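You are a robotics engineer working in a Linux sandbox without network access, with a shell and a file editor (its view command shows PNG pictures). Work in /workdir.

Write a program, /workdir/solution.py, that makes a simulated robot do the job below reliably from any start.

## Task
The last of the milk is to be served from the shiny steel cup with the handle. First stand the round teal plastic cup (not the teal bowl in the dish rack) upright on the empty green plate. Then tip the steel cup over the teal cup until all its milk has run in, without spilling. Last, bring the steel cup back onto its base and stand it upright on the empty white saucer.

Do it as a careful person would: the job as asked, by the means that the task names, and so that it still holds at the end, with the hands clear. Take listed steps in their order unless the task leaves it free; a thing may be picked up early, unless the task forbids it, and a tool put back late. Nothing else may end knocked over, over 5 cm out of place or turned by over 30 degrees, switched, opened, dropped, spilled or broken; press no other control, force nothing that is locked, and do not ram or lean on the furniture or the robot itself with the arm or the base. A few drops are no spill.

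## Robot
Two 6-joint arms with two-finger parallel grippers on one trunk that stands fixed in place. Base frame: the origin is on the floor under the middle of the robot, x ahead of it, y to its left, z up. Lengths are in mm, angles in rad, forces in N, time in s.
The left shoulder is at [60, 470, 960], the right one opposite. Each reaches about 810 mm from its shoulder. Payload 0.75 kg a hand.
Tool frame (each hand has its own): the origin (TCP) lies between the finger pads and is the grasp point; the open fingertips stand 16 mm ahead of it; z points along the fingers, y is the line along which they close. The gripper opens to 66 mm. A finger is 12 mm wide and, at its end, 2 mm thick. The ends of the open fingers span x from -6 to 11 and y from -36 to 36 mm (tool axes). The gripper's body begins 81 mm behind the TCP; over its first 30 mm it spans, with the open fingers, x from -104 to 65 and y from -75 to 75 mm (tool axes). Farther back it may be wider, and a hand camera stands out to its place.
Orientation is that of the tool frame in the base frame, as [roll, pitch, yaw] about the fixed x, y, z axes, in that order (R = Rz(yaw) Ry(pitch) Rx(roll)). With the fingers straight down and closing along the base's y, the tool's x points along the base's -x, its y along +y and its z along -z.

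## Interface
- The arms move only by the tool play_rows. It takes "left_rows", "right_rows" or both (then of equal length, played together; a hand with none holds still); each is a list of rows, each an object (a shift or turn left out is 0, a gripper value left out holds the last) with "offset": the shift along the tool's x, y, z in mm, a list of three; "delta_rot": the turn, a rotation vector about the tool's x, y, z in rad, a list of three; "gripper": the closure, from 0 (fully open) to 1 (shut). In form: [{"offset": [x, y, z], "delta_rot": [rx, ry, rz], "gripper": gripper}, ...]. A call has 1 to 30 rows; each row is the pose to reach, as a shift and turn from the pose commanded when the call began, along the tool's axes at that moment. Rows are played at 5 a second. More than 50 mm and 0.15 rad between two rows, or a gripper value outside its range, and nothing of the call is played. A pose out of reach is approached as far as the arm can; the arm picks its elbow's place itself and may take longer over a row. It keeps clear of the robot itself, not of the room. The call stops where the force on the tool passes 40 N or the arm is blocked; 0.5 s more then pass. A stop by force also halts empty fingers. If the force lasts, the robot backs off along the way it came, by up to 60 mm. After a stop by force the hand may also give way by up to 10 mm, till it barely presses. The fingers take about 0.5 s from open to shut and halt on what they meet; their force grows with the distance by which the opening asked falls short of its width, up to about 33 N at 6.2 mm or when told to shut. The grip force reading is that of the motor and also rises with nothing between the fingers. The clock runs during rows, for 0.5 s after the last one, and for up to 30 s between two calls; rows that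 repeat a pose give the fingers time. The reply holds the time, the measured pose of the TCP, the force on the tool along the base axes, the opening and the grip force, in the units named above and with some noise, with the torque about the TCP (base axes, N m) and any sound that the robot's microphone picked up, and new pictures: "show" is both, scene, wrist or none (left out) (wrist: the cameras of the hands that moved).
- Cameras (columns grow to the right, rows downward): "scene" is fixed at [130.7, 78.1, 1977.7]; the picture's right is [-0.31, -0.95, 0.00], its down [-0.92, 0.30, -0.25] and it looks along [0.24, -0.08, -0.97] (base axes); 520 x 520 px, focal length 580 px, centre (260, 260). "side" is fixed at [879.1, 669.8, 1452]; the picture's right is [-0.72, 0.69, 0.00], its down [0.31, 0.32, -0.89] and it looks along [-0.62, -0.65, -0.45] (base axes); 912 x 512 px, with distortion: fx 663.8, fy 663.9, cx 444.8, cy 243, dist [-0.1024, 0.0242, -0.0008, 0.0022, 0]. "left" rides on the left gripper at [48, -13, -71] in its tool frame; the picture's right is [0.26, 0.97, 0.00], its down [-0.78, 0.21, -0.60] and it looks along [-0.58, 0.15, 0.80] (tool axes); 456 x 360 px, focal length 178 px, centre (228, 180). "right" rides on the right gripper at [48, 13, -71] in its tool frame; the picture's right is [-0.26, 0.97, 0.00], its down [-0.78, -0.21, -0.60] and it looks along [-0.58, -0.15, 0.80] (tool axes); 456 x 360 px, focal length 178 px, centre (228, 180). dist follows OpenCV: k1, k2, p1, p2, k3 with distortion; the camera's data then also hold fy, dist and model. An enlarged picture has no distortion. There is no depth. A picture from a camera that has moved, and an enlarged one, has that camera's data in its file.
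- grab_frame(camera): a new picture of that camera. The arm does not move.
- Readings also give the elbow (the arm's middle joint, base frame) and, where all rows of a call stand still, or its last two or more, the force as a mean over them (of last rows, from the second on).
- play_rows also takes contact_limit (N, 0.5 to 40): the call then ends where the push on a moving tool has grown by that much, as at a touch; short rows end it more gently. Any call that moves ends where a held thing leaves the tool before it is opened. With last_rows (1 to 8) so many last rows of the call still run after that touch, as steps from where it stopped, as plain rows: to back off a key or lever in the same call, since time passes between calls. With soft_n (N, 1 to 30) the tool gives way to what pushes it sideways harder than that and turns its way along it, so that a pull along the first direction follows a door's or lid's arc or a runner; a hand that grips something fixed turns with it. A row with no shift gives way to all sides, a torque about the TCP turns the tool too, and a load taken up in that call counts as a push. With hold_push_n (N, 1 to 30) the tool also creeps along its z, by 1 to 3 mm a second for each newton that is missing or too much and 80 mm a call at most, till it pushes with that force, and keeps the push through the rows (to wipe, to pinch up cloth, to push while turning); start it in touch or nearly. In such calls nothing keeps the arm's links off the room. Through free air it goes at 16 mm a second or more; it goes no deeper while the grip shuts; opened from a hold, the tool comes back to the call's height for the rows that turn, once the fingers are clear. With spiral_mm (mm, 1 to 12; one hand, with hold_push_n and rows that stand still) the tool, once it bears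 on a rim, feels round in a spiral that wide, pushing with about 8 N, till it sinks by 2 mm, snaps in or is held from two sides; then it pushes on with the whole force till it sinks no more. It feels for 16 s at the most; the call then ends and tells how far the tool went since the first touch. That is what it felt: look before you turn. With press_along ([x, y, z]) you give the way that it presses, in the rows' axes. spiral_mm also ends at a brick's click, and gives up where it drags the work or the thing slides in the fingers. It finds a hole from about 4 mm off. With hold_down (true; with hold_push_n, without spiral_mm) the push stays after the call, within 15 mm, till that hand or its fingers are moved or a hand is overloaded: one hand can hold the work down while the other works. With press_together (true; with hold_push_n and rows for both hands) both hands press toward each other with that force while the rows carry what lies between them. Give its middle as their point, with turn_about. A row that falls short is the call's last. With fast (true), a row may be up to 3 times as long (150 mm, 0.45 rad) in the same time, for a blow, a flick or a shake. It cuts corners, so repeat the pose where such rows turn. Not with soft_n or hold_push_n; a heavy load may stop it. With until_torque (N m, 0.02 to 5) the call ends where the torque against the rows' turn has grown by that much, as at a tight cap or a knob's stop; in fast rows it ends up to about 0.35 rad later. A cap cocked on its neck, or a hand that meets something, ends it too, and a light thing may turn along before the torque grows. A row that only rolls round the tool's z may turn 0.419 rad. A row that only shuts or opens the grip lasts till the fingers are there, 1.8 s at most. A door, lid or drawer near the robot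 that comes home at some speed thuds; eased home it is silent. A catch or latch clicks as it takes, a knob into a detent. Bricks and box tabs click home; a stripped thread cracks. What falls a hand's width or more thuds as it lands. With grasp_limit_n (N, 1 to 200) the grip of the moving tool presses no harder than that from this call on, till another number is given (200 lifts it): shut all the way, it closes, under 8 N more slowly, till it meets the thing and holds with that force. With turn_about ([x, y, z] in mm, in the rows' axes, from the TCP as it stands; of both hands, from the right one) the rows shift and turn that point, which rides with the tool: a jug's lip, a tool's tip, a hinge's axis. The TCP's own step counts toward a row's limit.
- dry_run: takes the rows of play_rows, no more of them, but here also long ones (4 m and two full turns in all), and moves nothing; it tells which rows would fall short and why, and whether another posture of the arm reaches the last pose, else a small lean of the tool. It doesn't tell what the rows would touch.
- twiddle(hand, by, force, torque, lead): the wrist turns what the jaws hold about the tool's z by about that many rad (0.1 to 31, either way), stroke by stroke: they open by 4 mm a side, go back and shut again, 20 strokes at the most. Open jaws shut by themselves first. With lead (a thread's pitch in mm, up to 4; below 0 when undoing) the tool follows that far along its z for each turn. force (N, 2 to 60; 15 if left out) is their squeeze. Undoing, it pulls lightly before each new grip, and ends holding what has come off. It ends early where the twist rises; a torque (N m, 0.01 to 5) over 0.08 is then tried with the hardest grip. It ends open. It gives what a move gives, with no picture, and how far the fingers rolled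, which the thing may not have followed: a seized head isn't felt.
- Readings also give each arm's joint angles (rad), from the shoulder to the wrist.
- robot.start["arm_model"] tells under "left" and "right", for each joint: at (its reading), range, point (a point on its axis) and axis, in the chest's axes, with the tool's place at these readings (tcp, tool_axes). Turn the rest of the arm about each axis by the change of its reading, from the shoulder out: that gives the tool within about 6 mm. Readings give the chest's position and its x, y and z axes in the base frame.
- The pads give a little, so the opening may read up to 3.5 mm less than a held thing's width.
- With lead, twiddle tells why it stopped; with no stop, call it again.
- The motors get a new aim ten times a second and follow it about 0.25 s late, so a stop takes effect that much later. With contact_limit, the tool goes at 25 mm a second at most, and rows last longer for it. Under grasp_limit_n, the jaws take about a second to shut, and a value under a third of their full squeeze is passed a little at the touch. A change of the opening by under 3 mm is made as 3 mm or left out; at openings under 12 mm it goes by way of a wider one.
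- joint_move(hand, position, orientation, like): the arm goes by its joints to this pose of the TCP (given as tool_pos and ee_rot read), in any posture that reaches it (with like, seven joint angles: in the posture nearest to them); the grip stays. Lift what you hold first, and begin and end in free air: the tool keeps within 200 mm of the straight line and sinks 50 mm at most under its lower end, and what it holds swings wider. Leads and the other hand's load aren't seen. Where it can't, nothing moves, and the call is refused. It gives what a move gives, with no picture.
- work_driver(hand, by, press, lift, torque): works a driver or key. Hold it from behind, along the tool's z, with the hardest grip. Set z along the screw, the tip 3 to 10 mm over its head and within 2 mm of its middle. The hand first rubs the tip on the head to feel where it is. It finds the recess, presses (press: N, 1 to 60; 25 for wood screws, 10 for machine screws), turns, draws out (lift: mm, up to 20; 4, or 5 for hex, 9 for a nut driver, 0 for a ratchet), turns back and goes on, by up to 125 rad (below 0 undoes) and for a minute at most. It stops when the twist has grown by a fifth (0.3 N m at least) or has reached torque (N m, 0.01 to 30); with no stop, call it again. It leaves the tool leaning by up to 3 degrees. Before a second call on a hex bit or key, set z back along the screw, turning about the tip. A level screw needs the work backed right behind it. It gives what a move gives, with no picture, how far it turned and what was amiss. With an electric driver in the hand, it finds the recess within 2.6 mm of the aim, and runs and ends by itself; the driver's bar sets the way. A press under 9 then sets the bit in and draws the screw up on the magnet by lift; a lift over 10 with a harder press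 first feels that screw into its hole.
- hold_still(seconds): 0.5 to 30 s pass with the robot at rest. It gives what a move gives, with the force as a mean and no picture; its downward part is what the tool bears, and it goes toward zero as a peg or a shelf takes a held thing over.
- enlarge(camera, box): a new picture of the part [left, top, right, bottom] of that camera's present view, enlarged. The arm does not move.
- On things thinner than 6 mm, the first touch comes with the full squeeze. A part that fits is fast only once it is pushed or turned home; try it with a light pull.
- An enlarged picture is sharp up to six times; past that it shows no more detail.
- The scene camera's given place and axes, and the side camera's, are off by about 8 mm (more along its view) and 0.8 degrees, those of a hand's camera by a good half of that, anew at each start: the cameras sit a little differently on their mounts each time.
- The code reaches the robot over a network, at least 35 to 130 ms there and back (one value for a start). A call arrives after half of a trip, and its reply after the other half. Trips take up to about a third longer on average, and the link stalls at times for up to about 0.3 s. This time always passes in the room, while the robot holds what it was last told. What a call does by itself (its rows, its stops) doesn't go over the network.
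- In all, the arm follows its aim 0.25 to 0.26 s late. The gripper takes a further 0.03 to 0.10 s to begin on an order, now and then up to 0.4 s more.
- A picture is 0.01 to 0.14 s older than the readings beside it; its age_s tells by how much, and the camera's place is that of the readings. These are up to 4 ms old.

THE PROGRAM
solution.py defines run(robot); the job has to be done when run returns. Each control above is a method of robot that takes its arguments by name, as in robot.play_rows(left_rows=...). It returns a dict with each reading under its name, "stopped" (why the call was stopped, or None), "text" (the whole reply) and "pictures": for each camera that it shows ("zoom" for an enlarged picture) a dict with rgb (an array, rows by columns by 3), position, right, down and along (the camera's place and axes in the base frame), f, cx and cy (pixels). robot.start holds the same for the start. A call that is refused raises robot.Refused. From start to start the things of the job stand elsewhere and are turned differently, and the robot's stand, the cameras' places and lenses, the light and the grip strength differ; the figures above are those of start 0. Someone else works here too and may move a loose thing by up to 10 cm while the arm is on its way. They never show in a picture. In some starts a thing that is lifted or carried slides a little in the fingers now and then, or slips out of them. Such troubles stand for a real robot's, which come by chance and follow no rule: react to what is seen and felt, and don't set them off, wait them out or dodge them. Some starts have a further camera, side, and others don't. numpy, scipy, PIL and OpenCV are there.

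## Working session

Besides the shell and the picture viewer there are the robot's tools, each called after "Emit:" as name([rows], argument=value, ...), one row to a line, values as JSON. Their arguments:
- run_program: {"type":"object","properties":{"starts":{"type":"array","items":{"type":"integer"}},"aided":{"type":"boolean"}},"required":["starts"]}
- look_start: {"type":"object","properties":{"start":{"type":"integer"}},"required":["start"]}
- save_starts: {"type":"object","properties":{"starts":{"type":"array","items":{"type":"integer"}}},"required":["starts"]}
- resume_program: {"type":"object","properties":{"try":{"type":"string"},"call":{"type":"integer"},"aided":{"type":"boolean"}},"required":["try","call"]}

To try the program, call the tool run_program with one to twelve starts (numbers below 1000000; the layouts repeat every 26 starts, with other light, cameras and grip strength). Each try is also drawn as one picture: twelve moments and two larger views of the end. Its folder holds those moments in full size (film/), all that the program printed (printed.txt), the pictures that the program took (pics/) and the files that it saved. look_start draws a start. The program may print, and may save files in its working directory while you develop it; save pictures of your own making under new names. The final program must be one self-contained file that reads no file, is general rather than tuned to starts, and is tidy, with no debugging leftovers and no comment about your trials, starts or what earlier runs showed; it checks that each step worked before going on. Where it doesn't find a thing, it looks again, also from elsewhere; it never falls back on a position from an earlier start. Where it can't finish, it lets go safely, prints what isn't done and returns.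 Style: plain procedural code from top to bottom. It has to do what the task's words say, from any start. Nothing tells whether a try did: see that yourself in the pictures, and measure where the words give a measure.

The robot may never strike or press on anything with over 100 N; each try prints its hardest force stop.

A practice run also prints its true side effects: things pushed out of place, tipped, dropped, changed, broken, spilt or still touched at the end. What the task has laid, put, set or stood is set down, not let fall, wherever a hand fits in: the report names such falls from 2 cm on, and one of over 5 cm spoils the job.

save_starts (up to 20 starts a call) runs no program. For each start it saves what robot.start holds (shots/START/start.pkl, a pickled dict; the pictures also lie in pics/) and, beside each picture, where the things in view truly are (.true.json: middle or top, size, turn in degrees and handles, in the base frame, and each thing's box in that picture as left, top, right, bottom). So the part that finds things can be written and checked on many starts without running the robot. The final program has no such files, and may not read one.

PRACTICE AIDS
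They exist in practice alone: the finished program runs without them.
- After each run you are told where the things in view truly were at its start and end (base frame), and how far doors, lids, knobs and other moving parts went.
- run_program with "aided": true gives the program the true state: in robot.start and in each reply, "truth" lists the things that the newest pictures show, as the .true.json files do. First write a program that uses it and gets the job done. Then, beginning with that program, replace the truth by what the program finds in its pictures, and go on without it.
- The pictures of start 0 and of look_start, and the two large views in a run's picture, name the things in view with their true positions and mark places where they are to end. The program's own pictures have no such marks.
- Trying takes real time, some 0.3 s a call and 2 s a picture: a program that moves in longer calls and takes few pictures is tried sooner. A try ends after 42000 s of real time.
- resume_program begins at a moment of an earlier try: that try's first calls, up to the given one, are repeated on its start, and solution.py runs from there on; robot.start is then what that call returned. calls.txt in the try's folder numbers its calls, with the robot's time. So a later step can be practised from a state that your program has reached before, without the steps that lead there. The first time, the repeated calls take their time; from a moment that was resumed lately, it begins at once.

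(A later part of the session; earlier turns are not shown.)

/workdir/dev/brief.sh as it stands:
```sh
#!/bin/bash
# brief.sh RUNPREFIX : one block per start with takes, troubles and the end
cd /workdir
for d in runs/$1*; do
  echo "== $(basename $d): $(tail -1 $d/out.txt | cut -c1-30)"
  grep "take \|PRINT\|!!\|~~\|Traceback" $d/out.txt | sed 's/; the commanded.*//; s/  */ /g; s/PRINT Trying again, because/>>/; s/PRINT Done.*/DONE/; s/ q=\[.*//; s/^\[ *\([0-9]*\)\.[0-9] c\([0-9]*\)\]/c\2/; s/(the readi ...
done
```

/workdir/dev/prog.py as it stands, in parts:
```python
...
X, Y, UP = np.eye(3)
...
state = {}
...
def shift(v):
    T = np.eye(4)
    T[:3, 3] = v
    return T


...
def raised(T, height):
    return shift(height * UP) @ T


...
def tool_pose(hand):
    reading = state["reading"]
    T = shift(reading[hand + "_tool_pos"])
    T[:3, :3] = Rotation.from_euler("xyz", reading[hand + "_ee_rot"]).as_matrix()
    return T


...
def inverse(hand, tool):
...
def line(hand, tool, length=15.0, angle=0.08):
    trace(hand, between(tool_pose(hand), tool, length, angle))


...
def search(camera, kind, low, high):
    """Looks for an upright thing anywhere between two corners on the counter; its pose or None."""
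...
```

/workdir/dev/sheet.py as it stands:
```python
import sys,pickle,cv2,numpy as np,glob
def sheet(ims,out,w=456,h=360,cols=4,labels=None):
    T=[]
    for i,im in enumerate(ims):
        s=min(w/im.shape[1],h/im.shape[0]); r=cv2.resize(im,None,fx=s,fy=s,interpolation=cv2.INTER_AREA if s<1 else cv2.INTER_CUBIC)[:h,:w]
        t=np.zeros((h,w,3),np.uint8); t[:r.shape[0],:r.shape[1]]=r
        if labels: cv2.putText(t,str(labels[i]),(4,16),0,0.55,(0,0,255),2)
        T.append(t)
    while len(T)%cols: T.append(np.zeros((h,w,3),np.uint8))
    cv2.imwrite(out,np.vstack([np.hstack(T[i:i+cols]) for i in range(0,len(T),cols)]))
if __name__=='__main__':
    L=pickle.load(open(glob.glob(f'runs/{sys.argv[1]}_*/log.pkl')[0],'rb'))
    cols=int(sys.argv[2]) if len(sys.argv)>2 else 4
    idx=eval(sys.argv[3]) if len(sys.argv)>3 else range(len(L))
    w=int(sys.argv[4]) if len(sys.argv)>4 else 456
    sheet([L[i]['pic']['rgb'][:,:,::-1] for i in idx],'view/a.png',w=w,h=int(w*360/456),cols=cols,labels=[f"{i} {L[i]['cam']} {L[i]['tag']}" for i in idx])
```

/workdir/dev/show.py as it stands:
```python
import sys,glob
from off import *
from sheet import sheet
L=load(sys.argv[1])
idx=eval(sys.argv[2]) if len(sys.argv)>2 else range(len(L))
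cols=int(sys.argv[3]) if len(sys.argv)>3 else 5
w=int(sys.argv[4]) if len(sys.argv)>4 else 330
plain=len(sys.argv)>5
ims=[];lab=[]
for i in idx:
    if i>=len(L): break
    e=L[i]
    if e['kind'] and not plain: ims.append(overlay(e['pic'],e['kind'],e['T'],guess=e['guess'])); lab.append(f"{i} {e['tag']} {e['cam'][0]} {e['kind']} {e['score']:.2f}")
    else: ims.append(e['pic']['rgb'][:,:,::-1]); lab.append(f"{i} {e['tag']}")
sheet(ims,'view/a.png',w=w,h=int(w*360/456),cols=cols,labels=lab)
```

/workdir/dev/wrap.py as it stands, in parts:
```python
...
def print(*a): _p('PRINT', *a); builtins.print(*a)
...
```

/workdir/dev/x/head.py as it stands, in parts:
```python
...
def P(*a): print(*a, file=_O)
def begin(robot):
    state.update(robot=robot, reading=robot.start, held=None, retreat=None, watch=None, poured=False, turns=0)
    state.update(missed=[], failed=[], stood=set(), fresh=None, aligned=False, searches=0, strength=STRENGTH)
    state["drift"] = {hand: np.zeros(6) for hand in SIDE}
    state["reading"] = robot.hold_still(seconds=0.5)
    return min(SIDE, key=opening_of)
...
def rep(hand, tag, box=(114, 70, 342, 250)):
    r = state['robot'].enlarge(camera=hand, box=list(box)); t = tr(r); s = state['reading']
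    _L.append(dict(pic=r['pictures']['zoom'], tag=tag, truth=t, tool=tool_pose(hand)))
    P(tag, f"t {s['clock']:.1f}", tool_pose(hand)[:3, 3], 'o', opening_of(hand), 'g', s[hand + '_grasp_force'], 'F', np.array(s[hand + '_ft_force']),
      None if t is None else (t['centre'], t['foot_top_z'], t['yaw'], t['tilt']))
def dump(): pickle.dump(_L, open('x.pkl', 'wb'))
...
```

```bash
cd /workdir; dev/brief.sh 051_start129 2000; grep -v "guide $\|overlook $\|still_there\|find scene\|tip to\|-> place" runs/051_start129/out.txt | sed 's/  */ /g' | awk '/does not reach the white/{f=1} f' | cut -c1-175 | head -60
```

```text
== 051_start129: [ 796.3 c658] end; pictures 16
c21 right cup 0|c59 right pot -1|c94 right pot -1|c111 >> the looks at the steel cup do not agree|c118 right pot -1|c167 >> the right arm does not reach the white saucer|c187 >> the steel cup still hangs on the finger|c218 >> the steel cup still hangs on the finger|c245 >> the steel cup still hangs on the finger|c275 right pot 0|c306 right pot 0|c337 right pot 0|c366 right pot 0|c399 right pot 0|c427 right pot 0|c457 right pot 0|c485 right pot 0|c514 right pot 0|c546 right pot 0|c575 right pot 0|c605 right pot 0|c633 right pot 0|c658 PRINT Not done: the steel cup does not stand on the saucer|

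[ 235.5 c167] PRINT Trying again, because the right arm does not reach the white saucer
[ 235.5 c167] clear_hands 
[ 236.5 c168] shut 4.9
[ 236.5 c168] carry [ 526.6 -109. 932.3] yaw -128 lean [0. 0.]
[ 245.9 c173] #69 peek carried true [ 517.6 -102.4] foot 925.0 yaw -126 tilt 3 | held [ 525.7 -109.6 929.4] yaw -129 lean [-0.7 -0.2]
[ 245.9 c173] -> [ 525.7 -109.6 929.4] yaw -129 lean [-0.7 -0.2] opening 4.9
[ 245.9 c173] put_down [ 526.6 -109. 900.3] yaw -128 lean [0. 0.]
[ 250.9 c180] #70 peek letgo true [ 519.6 -101.4] foot 914.0 yaw -126 tilt 1 | held [ 527.6 -107.5 917.7] yaw -128 lean [ 1.2 -0.8]
[ 250.9 c180] let_go [ 527.6 -107.5 917.7] yaw -128 lean [ 1.2 -0.8]
[ 260.0 c187] shut 5.2
[ 260.0 c187] PRINT Trying again, because the steel cup still hangs on the finger
[ 260.0 c187] clear_hands 
[ 261.0 c188] shut 5.2
[ 261.0 c188] carry [ 527.6 -152.5 962.3] yaw -140 lean [0. 0.]
[ 267.5 c192] #71 peek carried true [ 527.9 -181.8] foot 935.0 yaw -173 tilt 19 | held [ 528.5 -152.2 962.9] yaw -140 lean [ 0.3 -0.2]
[ 267.5 c192] -> [ 528.5 -152.2 962.9] yaw -140 lean [ 0.3 -0.2] opening 5.2
[ 267.5 c192] put_down [ 527.6 -152.5 900.3] yaw -140 lean [0. 0.]
[ 281.8 c211] #72 peek letgo true [ 528.9 -181.8] foot 893.0 yaw -173 tilt 17 | held [ 530.9 -152.2 921.1] yaw -140 lean [ 1.5 -2.2]
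[ 281.8 c211] let_go [ 530.9 -152.2 921.1] yaw -140 lean [ 1.5 -2.2]
[ 291.4 c218] shut 9.4
[ 291.4 c218] PRINT Trying again, because the steel cup still hangs on the finger
[ 291.4 c218] clear_hands 
[ 292.4 c219] shut 9.4
[ 292.4 c219] carry [ 530.9 -152.2 962.3] yaw -140 lean [0. 0.]
[ 297.9 c223] #73 peek carried true [ 510. -196.] foot 925.0 yaw 167 tilt 22 | held [ 531.3 -152.4 960.6] yaw -141 lean [-0. 0.1]
[ 297.9 c223] -> [ 531.3 -152.4 960.6] yaw -141 lean [-0. 0.1] opening 9.4
[ 297.9 c223] put_down [ 530.9 -152.2 900.3] yaw -140 lean [0. 0.]
[ 309.1 c238] #74 peek letgo true [ 510. -196.] foot 898.0 yaw 168 tilt 20 | held [ 532.5 -152.5 933.2] yaw -141 lean [ 1. -2.]
[ 309.1 c238] let_go [ 532.5 -152.5 933.2] yaw -141 lean [ 1. -2.]
[ 318.2 c245] shut 9.1
[ 318.2 c245] PRINT Trying again, because the steel cup still hangs on the finger
[ 318.2 c245] clear_hands 
[ 319.1 c246] shut 9.1
[ 319.1 c246] carry [ 532.5 -152.5 962.3] yaw -141 lean [0. 0.]
[ 324.1 c250] #75 peek carried true [ 506. -209.] foot 911.0 yaw 159 tilt 35 | held [ 533.2 -153.2 961.9] yaw -141 lean [-0.5 0.2]
[ 324.1 c250] -> [ 533.2 -153.2 961.9] yaw -141 lean [-0.5 0.2] opening 9.1
[ 324.1 c250] put_down [ 532.5 -152.5 900.3] yaw -141 lean [0. 0.]
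[ 329.9 c258] #76 peek letgo true [ 505. -208.] foot 896.0 yaw 160 tilt 34 | held [ 533. -152. 948.4] yaw -141 lean [ 0.4 -1.6]
[ 329.9 c258] let_go [ 533. -152. 948.4] yaw -141 lean [ 0.4 -1.6]
[ 339.6 c265] shut 0.0
[ 343.0 c268] #77 peek put | held 
[ 348.0 c275] #82 search scene pot 0.66 [ 484.6 -194. 883.6] yaw 154 lean [0.2 0.6] moved [ 3.7 2.4 -16.4] true [ 481.4 -191.3] foot 900.0 yaw 156 tilt 0
[ 348.0 c275] take right pot side=0 q=[32.2 25.2 71.1 4.5 69.7 72.1]
[ 354.4 c277] #83 closer_look right pot 0.61 [ 482.9 -196.1 889. ] yaw 162 lean [-2.7 1.7] moved [ 4.7 0.6 -11. ] true [ 481.4 -191.3] foot 900.0 yaw 156 tilt 0
[ 359.5 c279] #84 closer_look right pot 0.61 [ 479.5 -198.5 892.8] yaw 163 lean [-1. 2.2] moved [-3.4 -2.4 3.9] true [ 481.4 -191.3] foot 900.0 yaw 156 tilt 0
[ 363.1 c282] #85 closer_look right pot 0.66 [ 481. -197.2 897.3] yaw 164 lean [-0.5 1.6] moved [1.5 1.3 4.5] true [ 481.4 -191.3] foot 900.0 yaw 156 tilt 0
[ 365.5 c285] #86 closer_look right pot 0.68 [ 480.8 -197.3 897. ] yaw 165 lean [-0.7 1.7] moved [-0.2 -0.2 -0.3] true [ 481.4 -191.3] foot 900.0 yaw 156 tilt 0
[ 370.5 c288] shut 4.5
[ 370.5 c289] #87 peek taken true [ 482.8 -192.5] foot 900.0 yaw 159 tilt 0 | held [ 483.1 -196.4 896.2] yaw 165 lean [-0. 0.]
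[ 370.5 c290] -> opening 4.5 level -3.8 grasp off [1.1 0.9 0.9]
[ 370.5 c290] slide [ 478.2 -196.7 900. ] yaw 166 lean [0. 0.]
[ 372.2 c292] #89 peek slid true [ 480.1 -194.6] foot 899.0 yaw 162 tilt 2 | held [ 478.9 -199.3 897. ] yaw 166 lean [-1. 0.6]
[ 372.2 c292] -> [ 478.9 -199.3 897. ] yaw 166 lean [-1. 0.6] opening 4.5
[ 372.2 c292] put_down [ 478.9 -199.3 897. ] yaw 166 lean [0. 0.]
[ 375.3 c297] #90 peek letgo true [ 480.1 -194.6] foot 899.0 yaw 162 tilt 1 | held [ 480. -197.3 895.4] yaw 166 lean [ 0.8 -0.6]
[ 375.3 c297] let_go [ 480. -197.3 895.4] yaw 166 lean [ 0.8 -0.6]
[ 381.6 c301] #91 peek put | held 
[ 381.6 c301] clear_hands 
[ 385.5 c306] take right pot side=0 q=[31. 25.2 71.2 9.8 72.6 47.7]
[ 390.7 c308] #96 closer_look right pot 0.62 [ 483.3 -200.6 887.9] yaw 166 lean [-1.9 1.1] moved [ 7.3 1.6 -12.1] true [ 479.2 -196.3] foot 900.0 yaw 163 tilt 0
```

```bash
cd /workdir && export OMP_NUM_THREADS=1 PYTHONPATH=$PYTHONPATH:dev && for d in runs/051* runs/047*; do grep -h "peek letgo" $d/out.txt | sed 's/  */ /g; s/.*c\([0-9]*\)\].*foot \([0-9.]*\) yaw [-0-9]* tilt \([0-9]*\) | held \[ *\([-0-9.]*\) *\([-0-9.]*\) *\([-0-9.]*\) *\].*/c\1 f\2 t\3 z\6/' | tr '\n' '|' | cut -c1-230; echo " $(basename $d)"; done; cat > dev/x/x16.py <<'E'
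def run(robot):
    h = begin(robot)
    try:
        t0 = tool_pose(h); P(np.degrees(inverse(h, t0))); state['drift'][h] = np.sign(inverse(h, raised(t0, -3)) - inverse(h, t0)); P(state['drift'][h])
        rep(h, 'start')
        for k in range(16):
            line(h, shift(-3 * UP) @ tool_pose(h), 3); P('   q', np.round(np.degrees(inverse(h, tool_pose(h))), 2).tolist()); rep(h, f'd{k}')
    except Trouble as e:
        P(e)
    dump()
E
cat dev/prog.py dev/x/head.py dev/x/x16.py > solution.py; sed -n '166,182p' runs/051_start129/calls.txt | tr '\n' ';'
```

```text
c99 f904.0 t6 z907.4|c152 f900.0 t0 z898.6|c238 f909.0 t0 z924.3|
 051_start104
c50 f905.0 t7 z906.6|c85 f900.0 t0 z898.1|c165 f909.0 t0 z900.|
 051_start107
c51 f906.0 t4 z907.|c84 f900.0 t0 z903.1|c165 f909.0 t0 z912.6|
 051_start109
c49 f906.0 t4 z904.|c83 f897.0 t11 z906.2|c111 f899.0 t1 z894.8|c197 f907.0 t2 z910.1|
 051_start112
c48 f906.0 t4 z913.9|c84 f899.0 t2 z905.1|c127 f900.0 t0 z891.7|c214 f899.0 t1 z909.|c261 f908.0 t1 z913.1|
 051_start114
c53 f902.0 t9 z906.2|c88 f900.0 t0 z901.|c169 f909.0 t0 z908.2|
 051_start115
c53 f903.0 t8 z905.5|c90 f900.0 t0 z901.5|c169 f900.0 t0 z910.4|c214 f895.0 t6 z885.7|c260 f909.0 t0 z908.4|
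 051_start123
c53 f903.0 t8 z905.9|c89 f894.0 t7 z904.3|c164 f908.0 t1 z914.7|
 051_start124
c66 f906.0 t5 z907.7|c108 f908.0 t5 z908.9|c136 f900.0 t0 z898.5|c217 f908.0 t1 z907.7|
 051_start125
c60 f908.0 t1 z894.5|c101 f902.0 t2 z895.2|c136 f900.0 t0 z897.|c171 f900.0 t0 z893.3|c209 f900.0 t0 z893.8|c254 f897.0 t3 z894.6|c290 f899.0 t1 z911.9|c373 f899.0 t2 z910.9|c455 f909.0 t0 z916.|
 051_start126
c75 f897.0 t4 z882.2|c119 f908.0 t2 z907.1|c156 f900.0 t0 z896.3|c242 f909.0 t0 z908.6|
 051_start128
c48 f907.0 t3 z906.5|c79 f899.0 t1 z895.9|c180 f914.0 t1 z917.7|c211 f893.0 t17 z921.1|c238 f898.0 t20 z933.2|c258 f896.0 t34 z948.4|c297 f899.0 t1 z895.4|c328 f900.0 t1 z895.6|c357 f899.0 t3 z894.8|c390 f900.0 t0 z897.8|c418 f900
 051_start129
c54 f905.0 t5 z910.|c86 f900.0 t0 z901.4|c178 f895.0 t8 z891.8|c221 f908.0 t1 z902.|
 047_start2
c52 f908.0 t2 z911.7|c127 f909.0 t0 z904.7|
 047_start41
c55 f905.0 t6 z912.6|c130 f908.0 t1 z909.4|
 047_start44
c58 f906.0 t5 z912.3|c89 f900.0 t0 z895.4|c118 f900.0 t0 z896.5|c203 f899.0 t2 z895.8|c251 f909.0 t0 z915.4|
 047_start62
c50 f898.0 t15 z905.4|c95 f898.0 t6 z908.2|c123 f897.0 t7 z906.2|c156 f900.0 t0 z904.|c187 f895.0 t12 z908.8|c218 f900.0 t0 z902.|c295 f909.0 t0 z911.1|
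 047_start63
c53 f906.0 t4 z915.|c144 f899.0 t2 z903.3|
 047_start66
166 231.3 s play_rows;167 235.5 s play_rows;168 236.5 s play_rows;169 238.9 s play_rows;170 244.2 s play_rows;171 245.0 s play_rows;172 245.9 s play_rows;173 246.0 s enlarge;174 247.2 s play_rows;175 247.9 s play_rows;176 248.7 s play_rows;177 249.4 s play_rows;178 250.2 s play_rows;179 250.9 s play_rows;180 251.0 s enlarge;181 252.8 s play_rows;182 253.6 s play_rows;
```

Emit:
resume_program(try="051_start129", call=174, aided=true)

```text
start 129: the program ran to its end; ended at 261 s after 34 calls; force stops 0; side effects: milk pot is still touched; picture: runs/052_start129/film.png
truly, at the start (base frame, mm): plastic cup middle [651.0, -190.0, 925.0], turned 169.0 degrees; bread plate middle [371.0, -252.0, 911.0], turned -7.0 degrees; milk pot middle [547.0, 36.0, 942.0], turned 150.0 degrees; saucer middle [366.0, 210.0, 911.0], turned 103.0 degrees; pestle middle [620.0, 580.0, 970.0], turned -90.0 degrees; strawberry middle [625.0, 413.0, 917.0], turned -91.0 degrees; fruit dish middle [640.0, 410.0, 921.0], turned -90.0 degrees
truly, at the end (base frame, mm): plastic cup middle [374.0, -252.0, 934.0], turned -173.0 degrees; bread plate middle [371.0, -252.0, 911.0], turned -7.0 degrees; milk pot middle [510.0, -117.0, 943.0], turned 55.0 degrees; saucer middle [366.0, 210.0, 911.0], turned 103.0 degrees; pestle middle [620.0, 580.0, 970.0], turned -90.0 degrees; wiping cloth middle [564.0, 250.0, 901.0], its own corners [[516.0, 351.0, 901.0], [514.0, 152.0, 901.0], [519.0, 150.0, 903.0], [517.0, 349.0, 904.0]], 53% lying open; strawberry middle [625.0, 413.0, 917.0], turned -91.0 degrees; fruit dish middle [640.0, 410.0, 921.0], turned -90.0 degrees; milk jug middle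 [657.0, 240.0, 960.0], turned 0.0 degrees; strawberry middle [657.0, 410.0, 920.0], turned -90.0 degrees
truly, parts that move: blender dial turns from 0 (shut) to 120 (open) degrees: 0 at the start, 0 to 0 on the way, 0 at the end
```

```bash
cd /workdir && cat runs/052_start129/out.txt | cut -c1-200
```

```text
[ 56.1  40.7  66.4 -69.8  89.9  21.1]
[ 0.  1.  1. -1. -1.  1.]
start t 248.2 [ 499.2 -153.4  994. ] o 4.9 g 32.9 F [ 7.1 11.4 -1.2] ([508.0, -117.0, 962.0], [918.0, 1006.0], 55.0, 2)
   q [56.03, 40.77, 66.4, -69.81, 89.88, 21.34]
d0 t 249.0 [ 499.5 -153.6  993.4] o 4.9 g 32.7 F [5.8 9.6 0.1] ([509.0, -117.0, 962.0], [918.0, 1006.0], 55.0, 1)
   q [56.04, 40.71, 66.77, -69.83, 89.72, 21.85]
d1 t 249.8 [ 499.2 -153.9  992.1] o 4.9 g 32.7 F [5.8 9.5 0.8] ([509.0, -117.0, 960.0], [916.0, 1004.0], 55.0, 1)
   q [56.03, 40.7, 67.14, -69.84, 89.56, 22.25]
d2 t 250.7 [ 499.  -154.4  990.3] o 4.9 g 32.9 F [4.5 8.7 0.5] ([508.0, -117.0, 959.0], [915.0, 1002.0], 55.0, 1)
   q [56.05, 40.73, 67.19, -69.82, 89.46, 22.53]
d3 t 251.4 [ 499.  -154.1  989.7] o 4.9 g 33.0 F [2.3 5.3 1.7] ([508.0, -117.0, 958.0], [914.0, 1002.0], 55.0, 1)
   q [56.05, 40.74, 67.36, -69.82, 89.26, 23.08]
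d4 t 252.3 [ 499.1 -153.9  988.6] o 4.9 g 32.8 F [2.5 4.3 2. ] ([509.0, -117.0, 957.0], [914.0, 1000.0], 54.0, 1)
   q [56.06, 40.96, 67.52, -69.85, 89.19, 23.34]
d5 t 253.1 [ 499.  -153.9  985.9] o 4.9 g 32.7 F [0.4 1.5 3.6] ([509.0, -117.0, 954.0], [911.0, 998.0], 54.0, 1)
   q [56.03, 41.32, 67.5, -69.78, 88.95, 23.63]
d6 t 253.9 [ 499.6 -153.3  982.3] o 4.9 g 33.1 F [2.3 4.2 2.9] ([509.0, -116.0, 951.0], [907.0, 994.0], 55.0, 1)
   q [56.03, 41.41, 67.92, -69.79, 88.77, 24.11]
d7 t 254.7 [ 499.3 -153.8  979.4] o 4.9 g 33.0 F [1.9 4.3 2.5] ([508.0, -117.0, 948.0], [904.0, 991.0], 55.0, 1)
   q [56.01, 41.71, 68.15, -69.8, 88.59, 24.55]
d8 t 255.5 [ 499.4 -153.9  975.5] o 4.9 g 32.8 F [0.7 1.7 3.6] ([509.0, -117.0, 944.0], [900.0, 987.0], 55.0, 1)
   q [56.05, 41.76, 68.42, -69.9, 88.61, 25.6]
d9 t 256.3 [ 498.9 -154.3  974.2] o 4.9 g 33.4 F [2.8 6.6 4.6] ([509.0, -117.0, 943.0], [900.0, 985.0], 54.0, 0)
   q [56.04, 41.78, 68.4, -69.91, 88.6, 25.6]
d10 t 257.1 [ 499.  -154.3  974.1] o 4.9 g 33.0 F [0.  3.6 4.3] ([509.0, -117.0, 943.0], [900.0, 985.0], 54.0, 0)
   q [56.07, 41.78, 68.53, -70.11, 88.52, 25.81]
d11 t 258.0 [ 499.1 -154.1  974. ] o 4.9 g 32.9 F [1.  4.8 7. ] ([509.0, -117.0, 943.0], [900.0, 985.0], 54.0, 0)
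   q [56.08, 41.82, 68.61, -70.34, 88.51, 25.84]
d12 t 258.8 [ 499.3 -154.1  974. ] o 4.9 g 32.6 F [0.  3.7 8.9] ([509.0, -117.0, 943.0], [900.0, 985.0], 54.0, 0)
   q [56.05, 41.89, 68.65, -70.57, 88.39, 26.0]
d13 t 259.6 [ 500.  -154.   973.8] o 4.9 g 33.6 F [-0.2  5.3 10.6] ([509.0, -116.0, 943.0], [900.0, 985.0], 55.0, 0)
   q [56.06, 42.01, 68.78, -71.05, 88.51, 26.54]
d14 t 260.4 [ 500.3 -154.4  973.8] o 4.9 g 32.8 F [-0.3  6.9 13.3] ([509.0, -117.0, 943.0], [900.0, 986.0], 55.0, 0)
   q [56.06, 41.94, 68.95, -71.18, 88.34, 26.82]
d15 t 261.2 [ 500.5 -154.3  973.8] o 4.9 g 32.4 F [-4.7 -1.5 14.5] ([510.0, -117.0, 943.0], [900.0, 986.0], 55.0, 0)
```

```bash
cd /workdir && export OMP_NUM_THREADS=1 PYTHONPATH=$PYTHONPATH:dev && cat > dev/rel.py <<'E'
import sys,glob,re
import numpy as np
num=r'\s*([-0-9.]+)'
for d in sorted(glob.glob(f'runs/{sys.argv[1]}*')):
    L=open(d+'/out.txt').read().split('\n'); out=[]; kind=None
    for i,l in enumerate(L):
        m=re.search(r'take (\w+) (\w+) side=([-0-9]+)',l)
        if m: kind=m.group(2); side=int(m.group(3))
        m=re.search(r'put_down \['+num*3,l)
        if m: spot=float(m.group(3))
        m=re.search(r'c(\d+)\].*peek letgo true \['+num*2+r'\s*\] foot'+num+' yaw'+num+' tilt'+num+r' \| held \['+num*3,l)
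        if m and kind=='pot':
            a=[float(x) for x in m.groups()]
            for l2 in L[i+2:]:
                m2=re.search(r' pot .*true \['+num*2+r'\s*\] foot'+num+' yaw'+num+' tilt'+num,l2)
                if m2:
                    b=[float(x) for x in m2.groups()]
                    out.append(f"{'H' if side else 'r'}c{a[0]:.0f} dz{a[8]-spot:+.0f} t{a[5]:.0f} mv{np.hypot(a[1]-b[0],a[2]-b[1]):.0f},{(b[3]-a[4]+180)%360-180:.0f}"); break
    print(d[5:],' | '.join(out[:9]))
E
python3 dev/rel.py 051; for s in 104 126 128 114 125; do dev/brief.sh 051_start$s 700; done
```

```text
051_start104 Hc152 dz+0 t0 mv1,1 | Hc238 dz+0 t0 mv1,0
051_start107 Hc85 dz-0 t0 mv0,0 | Hc165 dz-1 t0 mv0,0
051_start109 Hc84 dz+0 t0 mv1,-7 | Hc165 dz+2 t0 mv0,0
051_start112 rc83 dz-1 t11 mv7,-2 | Hc111 dz-0 t1 mv2,1 | Hc197 dz-1 t2 mv1,0
051_start114 Hc84 dz-2 t2 mv2,0 | Hc127 dz-1 t0 mv0,0 | Hc214 dz-3 t1 mv1,0 | Hc261 dz+0 t1 mv1,0
051_start115 Hc88 dz-1 t0 mv0,0 | Hc169 dz-1 t0 mv1,0
051_start123 Hc90 dz-2 t0 mv3,-6 | Hc169 dz+3 t0 mv0,0 | Hc214 dz-5 t6 mv2,7 | Hc260 dz+0 t0 mv0,1
051_start124 rc89 dz-4 t7 mv5,0 | Hc164 dz+0 t1 mv1,1
051_start125 rc108 dz-2 t5 mv2,1 | Hc136 dz-1 t0 mv0,0 | Hc217 dz+1 t1 mv1,0
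051_start126 Hc101 dz-19 t2 mv9,3 | Hc136 dz-0 t0 mv0,0 | Hc171 dz+0 t0 mv0,1 | Hc209 dz+0 t0 mv0,0 | Hc254 dz-16 t3 mv4,0 | Hc290 dz+0 t1 mv1,0 | Hc373 dz+2 t2 mv1,0 | Hc455 dz+2 t0 mv0,0
051_start128 Hc156 dz-5 t0 mv0,0 | Hc242 dz+0 t0 mv1,0
051_start129 Hc79 dz-0 t1 mv0,-3 | Hc180 dz+17 t1 mv98,-78 | Hc211 dz+21 t17 mv48,-31 | Hc238 dz+33 t20 mv29,-12 | Hc258 dz+48 t34 mv29,-4 | rc297 dz-2 t1 mv2,1 | rc328 dz-1 t1 mv0,0 | rc357 dz-5 t3 mv1,-1 | rc390 dz-6 t0 mv0,0
== 051_start104: [ 333.2 c256] end; pictures 97
c27 right cup 0|c34 >> the teal cup is not where it was|c52 right cup 0|c119 left pot 1|c167 left pot 1|c256 DONE|

== 051_start126: [ 646.0 c473] end; pictures 12
c20 right cup 0|c71 left pot 1|c116 right pot 1|c130 >> the steel cup stands too far away to be lifted|c151 right pot 1|c165 >> the steel cup stands too far away to be lifted|c186 right pot 1|c203 >> the steel cup stands too far away to be lifted|c224 left pot -1|c269 right pot -1|c284 >> the steel cup stands too far away to be lifted|c305 right pot -1|c346 >> the steel cup is not seen in the hand|c388 right pot -1|c473 DONE|

== 051_start128: [ 346.9 c261] end; pictures 91
c20 right cup 0|c31 >> the right arm does not reach|c38 right cup 0|c49 >> the right arm does not reach|c56 right cup 0|c73 >> the teal cup is not in the fingers|c74 ~~ weak grip 4.2 0.0|c84 right cup 0|c130 left pot 1|c147 ~~ weak grip 21.0 4.8|c148 ~~ weak grip 20.8 4.8|c150 ~~ weak grip 21.2 4.8|c151 ~~ weak grip 21.1 4.8|c152 ~~ weak grip 20.7 4.8|c153 ~~ weak grip 20.3 4.8|c154 ~~ weak grip 21.1 4.4|c155 ~~ weak grip 21.0 4.4|c171 left pot 1|c186 ~~ weak grip 21.0 4.8|c187 ~~ weak grip 21.2 4.8|c188 ~~ weak grip 21.2 4.8|c189 ~~ weak grip 20.9 4.8|c191 ~~ weak grip 20.9 4.8|c194 ~~ weak grip 21.0 4.8|c197 ~~ weak grip 20.8 4.8|c198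 ~~ weak grip 20.8 4.8|c199 ~~ weak grip 20.5 4.8|c200 ~

== 051_start114: [ 371.4 c279] end; pictures 79
c20 right cup 0|c59 right pot 1|c78 >> the right arm does not reach the teal cup|c99 left pot -1|c142 right pot 1|c197 >> the right arm does not reach the white saucer|c229 left pot -1|c279 DONE|

== 051_start125: [ 330.0 c236] end; pictures 79
c20 right cup 0|c28 >> the teal cup is not where it was|c37 right cup 0|c77 right pot 0|c83 !! stopped in row 3 (right hand): the force on the tool passed its limit at 40 N |c83 >> the right arm was stopped: stopped in row 3 (right hand): the force on the tool passed its limit at 40 |c90 right pot 0|c107 !! stopped in row 1 (right hand): the force on the tool passed its limit at 40 N |c117 right pot -1|c151 right pot -1|c236 DONE|
```

```bash
cd /workdir && grep -v "guide $\|overlook $\|still_there\|find scene [cs]\|find scene plate\|tip to\|-> place\|clear_hands\|peek put\|peek letgo\|let_go\|shut" runs/051_start126/out.txt | sed 's/  */ /g; s/moved \[[^]]*\]//; s/lean \[[^]]*\]//' | awk '/take left pot/{f=1} f' | cut -c1-150 | grep -v closer_look | head -52
```

```text
[ 87.5 c71] take left pot side=1 q=[-24.1 43.2 50.2 -26.9 53.5 112. ]
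[ 115.1 c89] #34 peek taken true [589.2 107.4] foot 900.0 yaw 49 tilt 0 | held [591.6 106.7 910.1] yaw 51 
[ 115.1 c90] -> opening 4.7 level 10.1 grasp off [ 2. -0.8 1.6]
[ 115.1 c90] slide [507.6 96.6 900. ] yaw 161 
[ 126.7 c93] #36 peek slid true [502.3 92. ] foot 921.0 yaw 164 tilt 2 | held [507.1 94.1 914.4] yaw 161 
[ 126.7 c93] -> [507.1 94.1 914.4] yaw 161  opening 4.5
[ 126.7 c93] put_down [507.1 94.1 914.4] yaw 161 
[ 149.9 c116] #42 find scene pot 0.71 [512.8 77.8 887.3] yaw 167   true [493.5 90.6] foot 900.0 yaw 166 tilt 0
[ 149.9 c116] take right pot side=1 q=[ 51.6 37.9 76.3 112. 12.6 -38.9]
[ 177.6 c129] #47 peek taken true [492.4 92.3] foot 900.0 yaw 165 tilt 1 | held [486.3 110. 897.3] yaw 168 
[ 177.6 c130] -> opening 4.9 level -2.7 grasp off [ 0.5 -1.3 1.8]
[ 177.6 c130] PRINT Trying again, because the steel cup stands too far away to be lifted
[ 178.9 c131] put_down [486.3 110.1 897.2] yaw 168 
[ 199.8 c151] #54 find scene pot 0.69 [512.3 80.6 888. ] yaw 166   true [493.4 93.3] foot 900.0 yaw 165 tilt 0
[ 199.8 c151] take right pot side=1 q=[ 49.6 39.5 73.2 96.9 20.1 -24.3]
[ 223.9 c164] #59 peek taken true [492.4 94.3] foot 900.0 yaw 165 tilt 1 | held [484.7 110.9 893.1] yaw 167 
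[ 223.9 c165] -> opening 4.9 level -6.9 grasp off [ 2.1 -0.6 0. ]
[ 223.9 c165] PRINT Trying again, because the steel cup stands too far away to be lifted
[ 225.3 c166] put_down [484.8 111. 893. ] yaw 166 
[ 245.6 c186] #66 find scene pot 0.69 [511.9 82.1 887.8] yaw 166   true [493.4 95.3] foot 900.0 yaw 165 tilt 0
[ 245.6 c186] take right pot side=1 q=[ 49.9 39.7 72.9 97.2 19.3 -24.2]
[ 272.8 c202] #71 peek taken true [492.3 95. ] foot 900.0 yaw 164 tilt 0 | held [484. 112.6 893.2] yaw 166 
[ 272.8 c203] -> opening 5.6 level -6.8 grasp off [ 2. -1. -3.8]
[ 272.8 c203] PRINT Trying again, because the steel cup stands too far away to be lifted
[ 274.1 c204] put_down [484. 112.5 893.3] yaw 166 
[ 294.3 c224] #78 find scene pot 0.69 [510.7 82.4 888.2] yaw 166   true [492.3 95. ] foot 900.0 yaw 164 tilt 0
[ 294.3 c224] take left pot side=-1 q=[-31.1 27.3 78. -42.8 63.7 3.2]
[ 318.2 c240] #84 peek taken true [492.5 92. ] foot 900.0 yaw 167 tilt 1 | held [501.1 96.4 912.4] yaw 170 
[ 318.2 c241] -> opening 5.0 level 12.4 grasp off [-2.3 0.4 1.3]
[ 318.2 c241] slide [462.1 64.2 900. ] yaw -86 
[ 329.2 c244] #86 peek slid true [462.7 56. ] foot 913.0 yaw -86 tilt 5 | held [461.5 62. 910.8] yaw -87 
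[ 329.2 c244] -> [461.5 62. 910.8] yaw -87  opening 5.0
[ 329.2 c244] put_down [461.5 62. 910.8] yaw -87 
[ 353.9 c269] #92 find scene pot 0.68 [486.6 42.4 885.6] yaw -87   true [467.1 56. ] foot 900.0 yaw -87 tilt 0
[ 353.9 c269] take right pot side=-1 q=[ 62.6 40.1 72. -81.1 57.5 22.1]
[ 378.1 c283] #98 peek taken true [471.1 58. ] foot 900.0 yaw -87 tilt 0 | held [473.7 67.6 911.5] yaw -93 
[ 378.1 c284] -> opening 6.1 level 11.5 grasp off [-0.9 1.9 0.6]
[ 378.1 c284] PRINT Trying again, because the steel cup stands too far away to be lifted
[ 379.5 c285] put_down [473.7 67.9 911.6] yaw -93 
[ 399.5 c305] #105 find scene pot 0.69 [491.9 46.3 885.8] yaw -88   true [472.4 60. ] foot 900.0 yaw -88 tilt 0
[ 399.5 c305] take right pot side=-1 q=[ 59.3 34.5 82.4 -91.4 41.5 31.9]
[ 426.4 c322] #112 peek taken true [474.1 61. ] foot 900.0 yaw -87 tilt 0 | held [476.6 74.3 908.7] yaw -90 
[ 426.4 c323] -> opening 5.0 level 8.7 grasp off [-0.2 1.5 2.3]
[ 426.4 c323] pour 
[ 426.4 c323] carry [ 452.5 -153.4 1007.7] yaw -95 
[ 436.4 c328] #114 peek carried true [ 446.6 -168. ] foot 997.0 yaw -92 tilt 1 | held [ 452. -155.6 1008.6] yaw -95 
[ 436.4 c328] -> [ 452. -155.6 1008.6] yaw -95  opening 5.0
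[ 436.4 c328] post_watch 
[ 440.6 c329] -> left [ 427.1 39.4 1107. ] q=[-38. 19. 68.4 -39.9 61.9 57.9]
[ 440.6 c330] #115 guide left pot 0.72 [ 454.6 -179.7 1020.9] yaw -95   true [ 447.6 -167. ] foot 998.0 yaw -92 tilt 1
[ 440.6 c331] #116 guide left cup 0.90 [ 440.4 -119. 933.9] yaw -101   true [ 442. -117.] foot 909.0 yaw -141 tilt 0
[ 446.4 c333] #117 guide left pot 0.61 [ 451.6 -175.7 1042.8] yaw -79   true [ 443. -158.] foot 989.0 yaw -75 tilt 40
```

```bash
cd /workdir && grep -v "guide $\|overlook $\|still_there\|find scene [s]\|find scene p\|search scene [sp]\|tip to\|-> place\|clear_hands\|peek put\|let_go\|shut" runs/051_start128/out.txt | sed 's/  */ /g; s/moved \[[^]]*\]//' | sed -n '5,44p' | cut -c1-170
```

```text
[ 13.8 c12] #1 align_scene right plate 0.98 [392.6 -48.5 898.3] yaw 0 lean [-0.3 -1.1]  true [386. -52.] foot 900.0 yaw -101 tilt 0
[ 18.7 c18] #4 search scene cup 0.78 [596.7 -24.3 907.6] yaw -3 lean [0.1 0.2]  true [597. -23.] foot 900.0 yaw 28 tilt 0
[ 18.7 c20] take right cup side=0 q=[ 37.9 43.6 58.4 34.3 34.7 -59.6]
[ 26.9 c22] #6 closer_look right cup 0.78 [598.6 -19.3 902. ] yaw -13 lean [1.4 0.7]  true [597. -23.] foot 900.0 yaw 28 tilt 0
[ 29.8 c24] #7 closer_look right cup 0.88 [596.8 -18.9 898.3] yaw -13 lean [0.5 0.1]  true [597. -23.] foot 900.0 yaw 28 tilt 0
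[ 33.2 c27] #8 closer_look right cup 0.77 [601.4 -11.2 896.8] yaw -13 lean [-2.6 -0.9]  true [597. -23.] foot 900.0 yaw 28 tilt 0
[ 34.8 c29] #9 closer_look right cup 0.74 [605.2 -5.6 897.3] yaw -13 lean [-4.9 -0.4]  true [597. -23.] foot 900.0 yaw 28 tilt 0
[ 36.4 c31] #10 closer_look right cup 0.73 [618.2 1. 893. ] yaw -13 lean [-6.4 -0.5]  true [597. -23.] foot 900.0 yaw 28 tilt 0
[ 36.4 c31] PRINT Trying again, because the right arm does not reach
[ 45.1 c37] #13 find scene cup 0.80 [604.4 -21.4 892.5] yaw -27 lean [-0.6 -0.9]  true [597. -23.] foot 900.0 yaw 28 tilt 0
[ 45.1 c38] take right cup side=0 q=[44.4 45.5 54.9 -8.7 29.1 -3.4]
[ 51.9 c40] #15 closer_look right cup 0.81 [599.7 -18.2 901.3] yaw -24 lean [ 1.5 -0. ]  true [597. -23.] foot 900.0 yaw 28 tilt 0
[ 54.2 c42] #16 closer_look right cup 0.93 [596.2 -15.9 903.4] yaw -23 lean [ 2. -0.4]  true [597. -23.] foot 900.0 yaw 28 tilt 0
[ 57.3 c45] #17 closer_look right cup 0.76 [599.4 -13.5 902.2] yaw -23 lean [-0.3 1.2]  true [597. -23.] foot 900.0 yaw 28 tilt 0
[ 58.8 c47] #18 closer_look right cup 0.72 [612.2 -11.6 898.6] yaw -23 lean [-2.5 1.4]  true [597. -23.] foot 900.0 yaw 28 tilt 0
[ 60.4 c49] #19 closer_look right cup 0.74 [619. -8.4 896.8] yaw -24 lean [-4.9 1.6]  true [597. -23.] foot 900.0 yaw 28 tilt 0
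[ 60.4 c49] PRINT Trying again, because the right arm does not reach
[ 69.5 c55] #22 find scene cup 0.80 [601.5 -21.5 896.7] yaw -31 lean [0.7 0.3]  true [597. -23.] foot 900.0 yaw 28 tilt 0
[ 69.5 c56] take right cup side=0 q=[ 33.4 47.4 51.3 45.9 51. -80.4]
[ 76.2 c58] #24 closer_look right cup 0.81 [600.4 -17.7 901.4] yaw -30 lean [ 1.6 -0.4]  true [597. -23.] foot 900.0 yaw 28 tilt 0
[ 79.6 c60] #25 closer_look right cup 0.83 [597.9 -17.5 896.4] yaw -31 lean [-0.1 -1.7]  true [597. -23.] foot 900.0 yaw 28 tilt 0
[ 82.8 c63] #26 closer_look right cup 0.80 [602.5 -4.4 894.1] yaw -32 lean [-4.1 -1.3]  true [597. -23.] foot 900.0 yaw 28 tilt 0
[ 84.6 c65] #27 closer_look right cup 0.69 [608.3 5.3 890.7] yaw -32 lean [-6.3 -3.5]  true [597. -23.] foot 900.0 yaw 28 tilt 0
[ 86.2 c67] #28 closer_look right cup 0.67 [615.5 13.8 887.7] yaw -33 lean [-7. -6.5]  true [597. -23.] foot 900.0 yaw 28 tilt 0
[ 87.7 c69] #29 closer_look right cup 0.55 [616.9 15.2 889. ] yaw -33 lean [-6.4 -6.1]  true [597. -23.] foot 900.0 yaw 28 tilt 0
[ 93.6 c73] PRINT Trying again, because the teal cup is not in the fingers
[ 94.6 c74] ~~ weak grip 4.2 0.0
[ 94.6 c75] #30 peek letgo true [611. -60.] foot 897.0 yaw 27 tilt 4 | held [612.2 19.8 882.2] yaw -34 lean [0. 0.]
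[ 107.3 c83] #33 find scene cup 0.74 [610.6 -64. 907.9] yaw -32 lean [0.8 1.4]  true [613. -62.] foot 900.0 yaw 27 tilt 0
[ 107.3 c84] take right cup side=0 q=[ 35.1 42.6 55.4 22.6 45.7 -52.3]
[ 113.8 c86] #35 closer_look right cup 0.81 [615.7 -57.6 901.6] yaw -27 lean [1.8 0. ]  true [613. -62.] foot 900.0 yaw 27 tilt 0
[ 116.3 c88] #36 closer_look right cup 0.88 [615.5 -57.9 900.1] yaw -27 lean [ 2.1 -0.4]  true [613. -62.] foot 900.0 yaw 27 tilt 0
[ 120.4 c91] #37 closer_look right cup 0.88 [612.3 -59.9 897.7] yaw -27 lean [ 2.6 -1.3]  true [613. -62.] foot 900.0 yaw 27 tilt 0
[ 122.5 c94] #38 closer_look right cup 0.86 [614.6 -59.4 897.8] yaw -26 lean [ 2.1 -2.4]  true [613. -62.] foot 900.0 yaw 27 tilt 0
[ 128.4 c98] #39 peek taken true [615. -61.] foot 897.0 yaw 31 tilt 3 | held [612.6 -61.1 896.7] yaw -32 lean [ 0. -0.]
[ 128.4 c99] -> opening 4.1 level -3.3 grasp off [ 1.7 -0.2 0.9]
[ 128.4 c99] stand_on plate
[ 128.4 c99] carry [388.8 -53.1 948.7] yaw -17 lean [0. 0.]
[ 135.2 c102] #41 peek carried true [390. -52.] foot 952.0 yaw 46 tilt 4 | held [388.3 -53.5 952. ] yaw -17 lean [ 0.4 -0.5]
[ 135.2 c102] -> [388.3 -53.5 952. ] yaw -17 lean [ 0.4 -0.5] opening 4.1
```

```bash
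cd /workdir && export OMP_NUM_THREADS=1 PYTHONPATH=$PYTHONPATH:dev && python3 dev/show.py 051_start128 "[7,8,9,10,16,17,18,19,25,26,27,29]" 4 400
```

```text
(no output)
```

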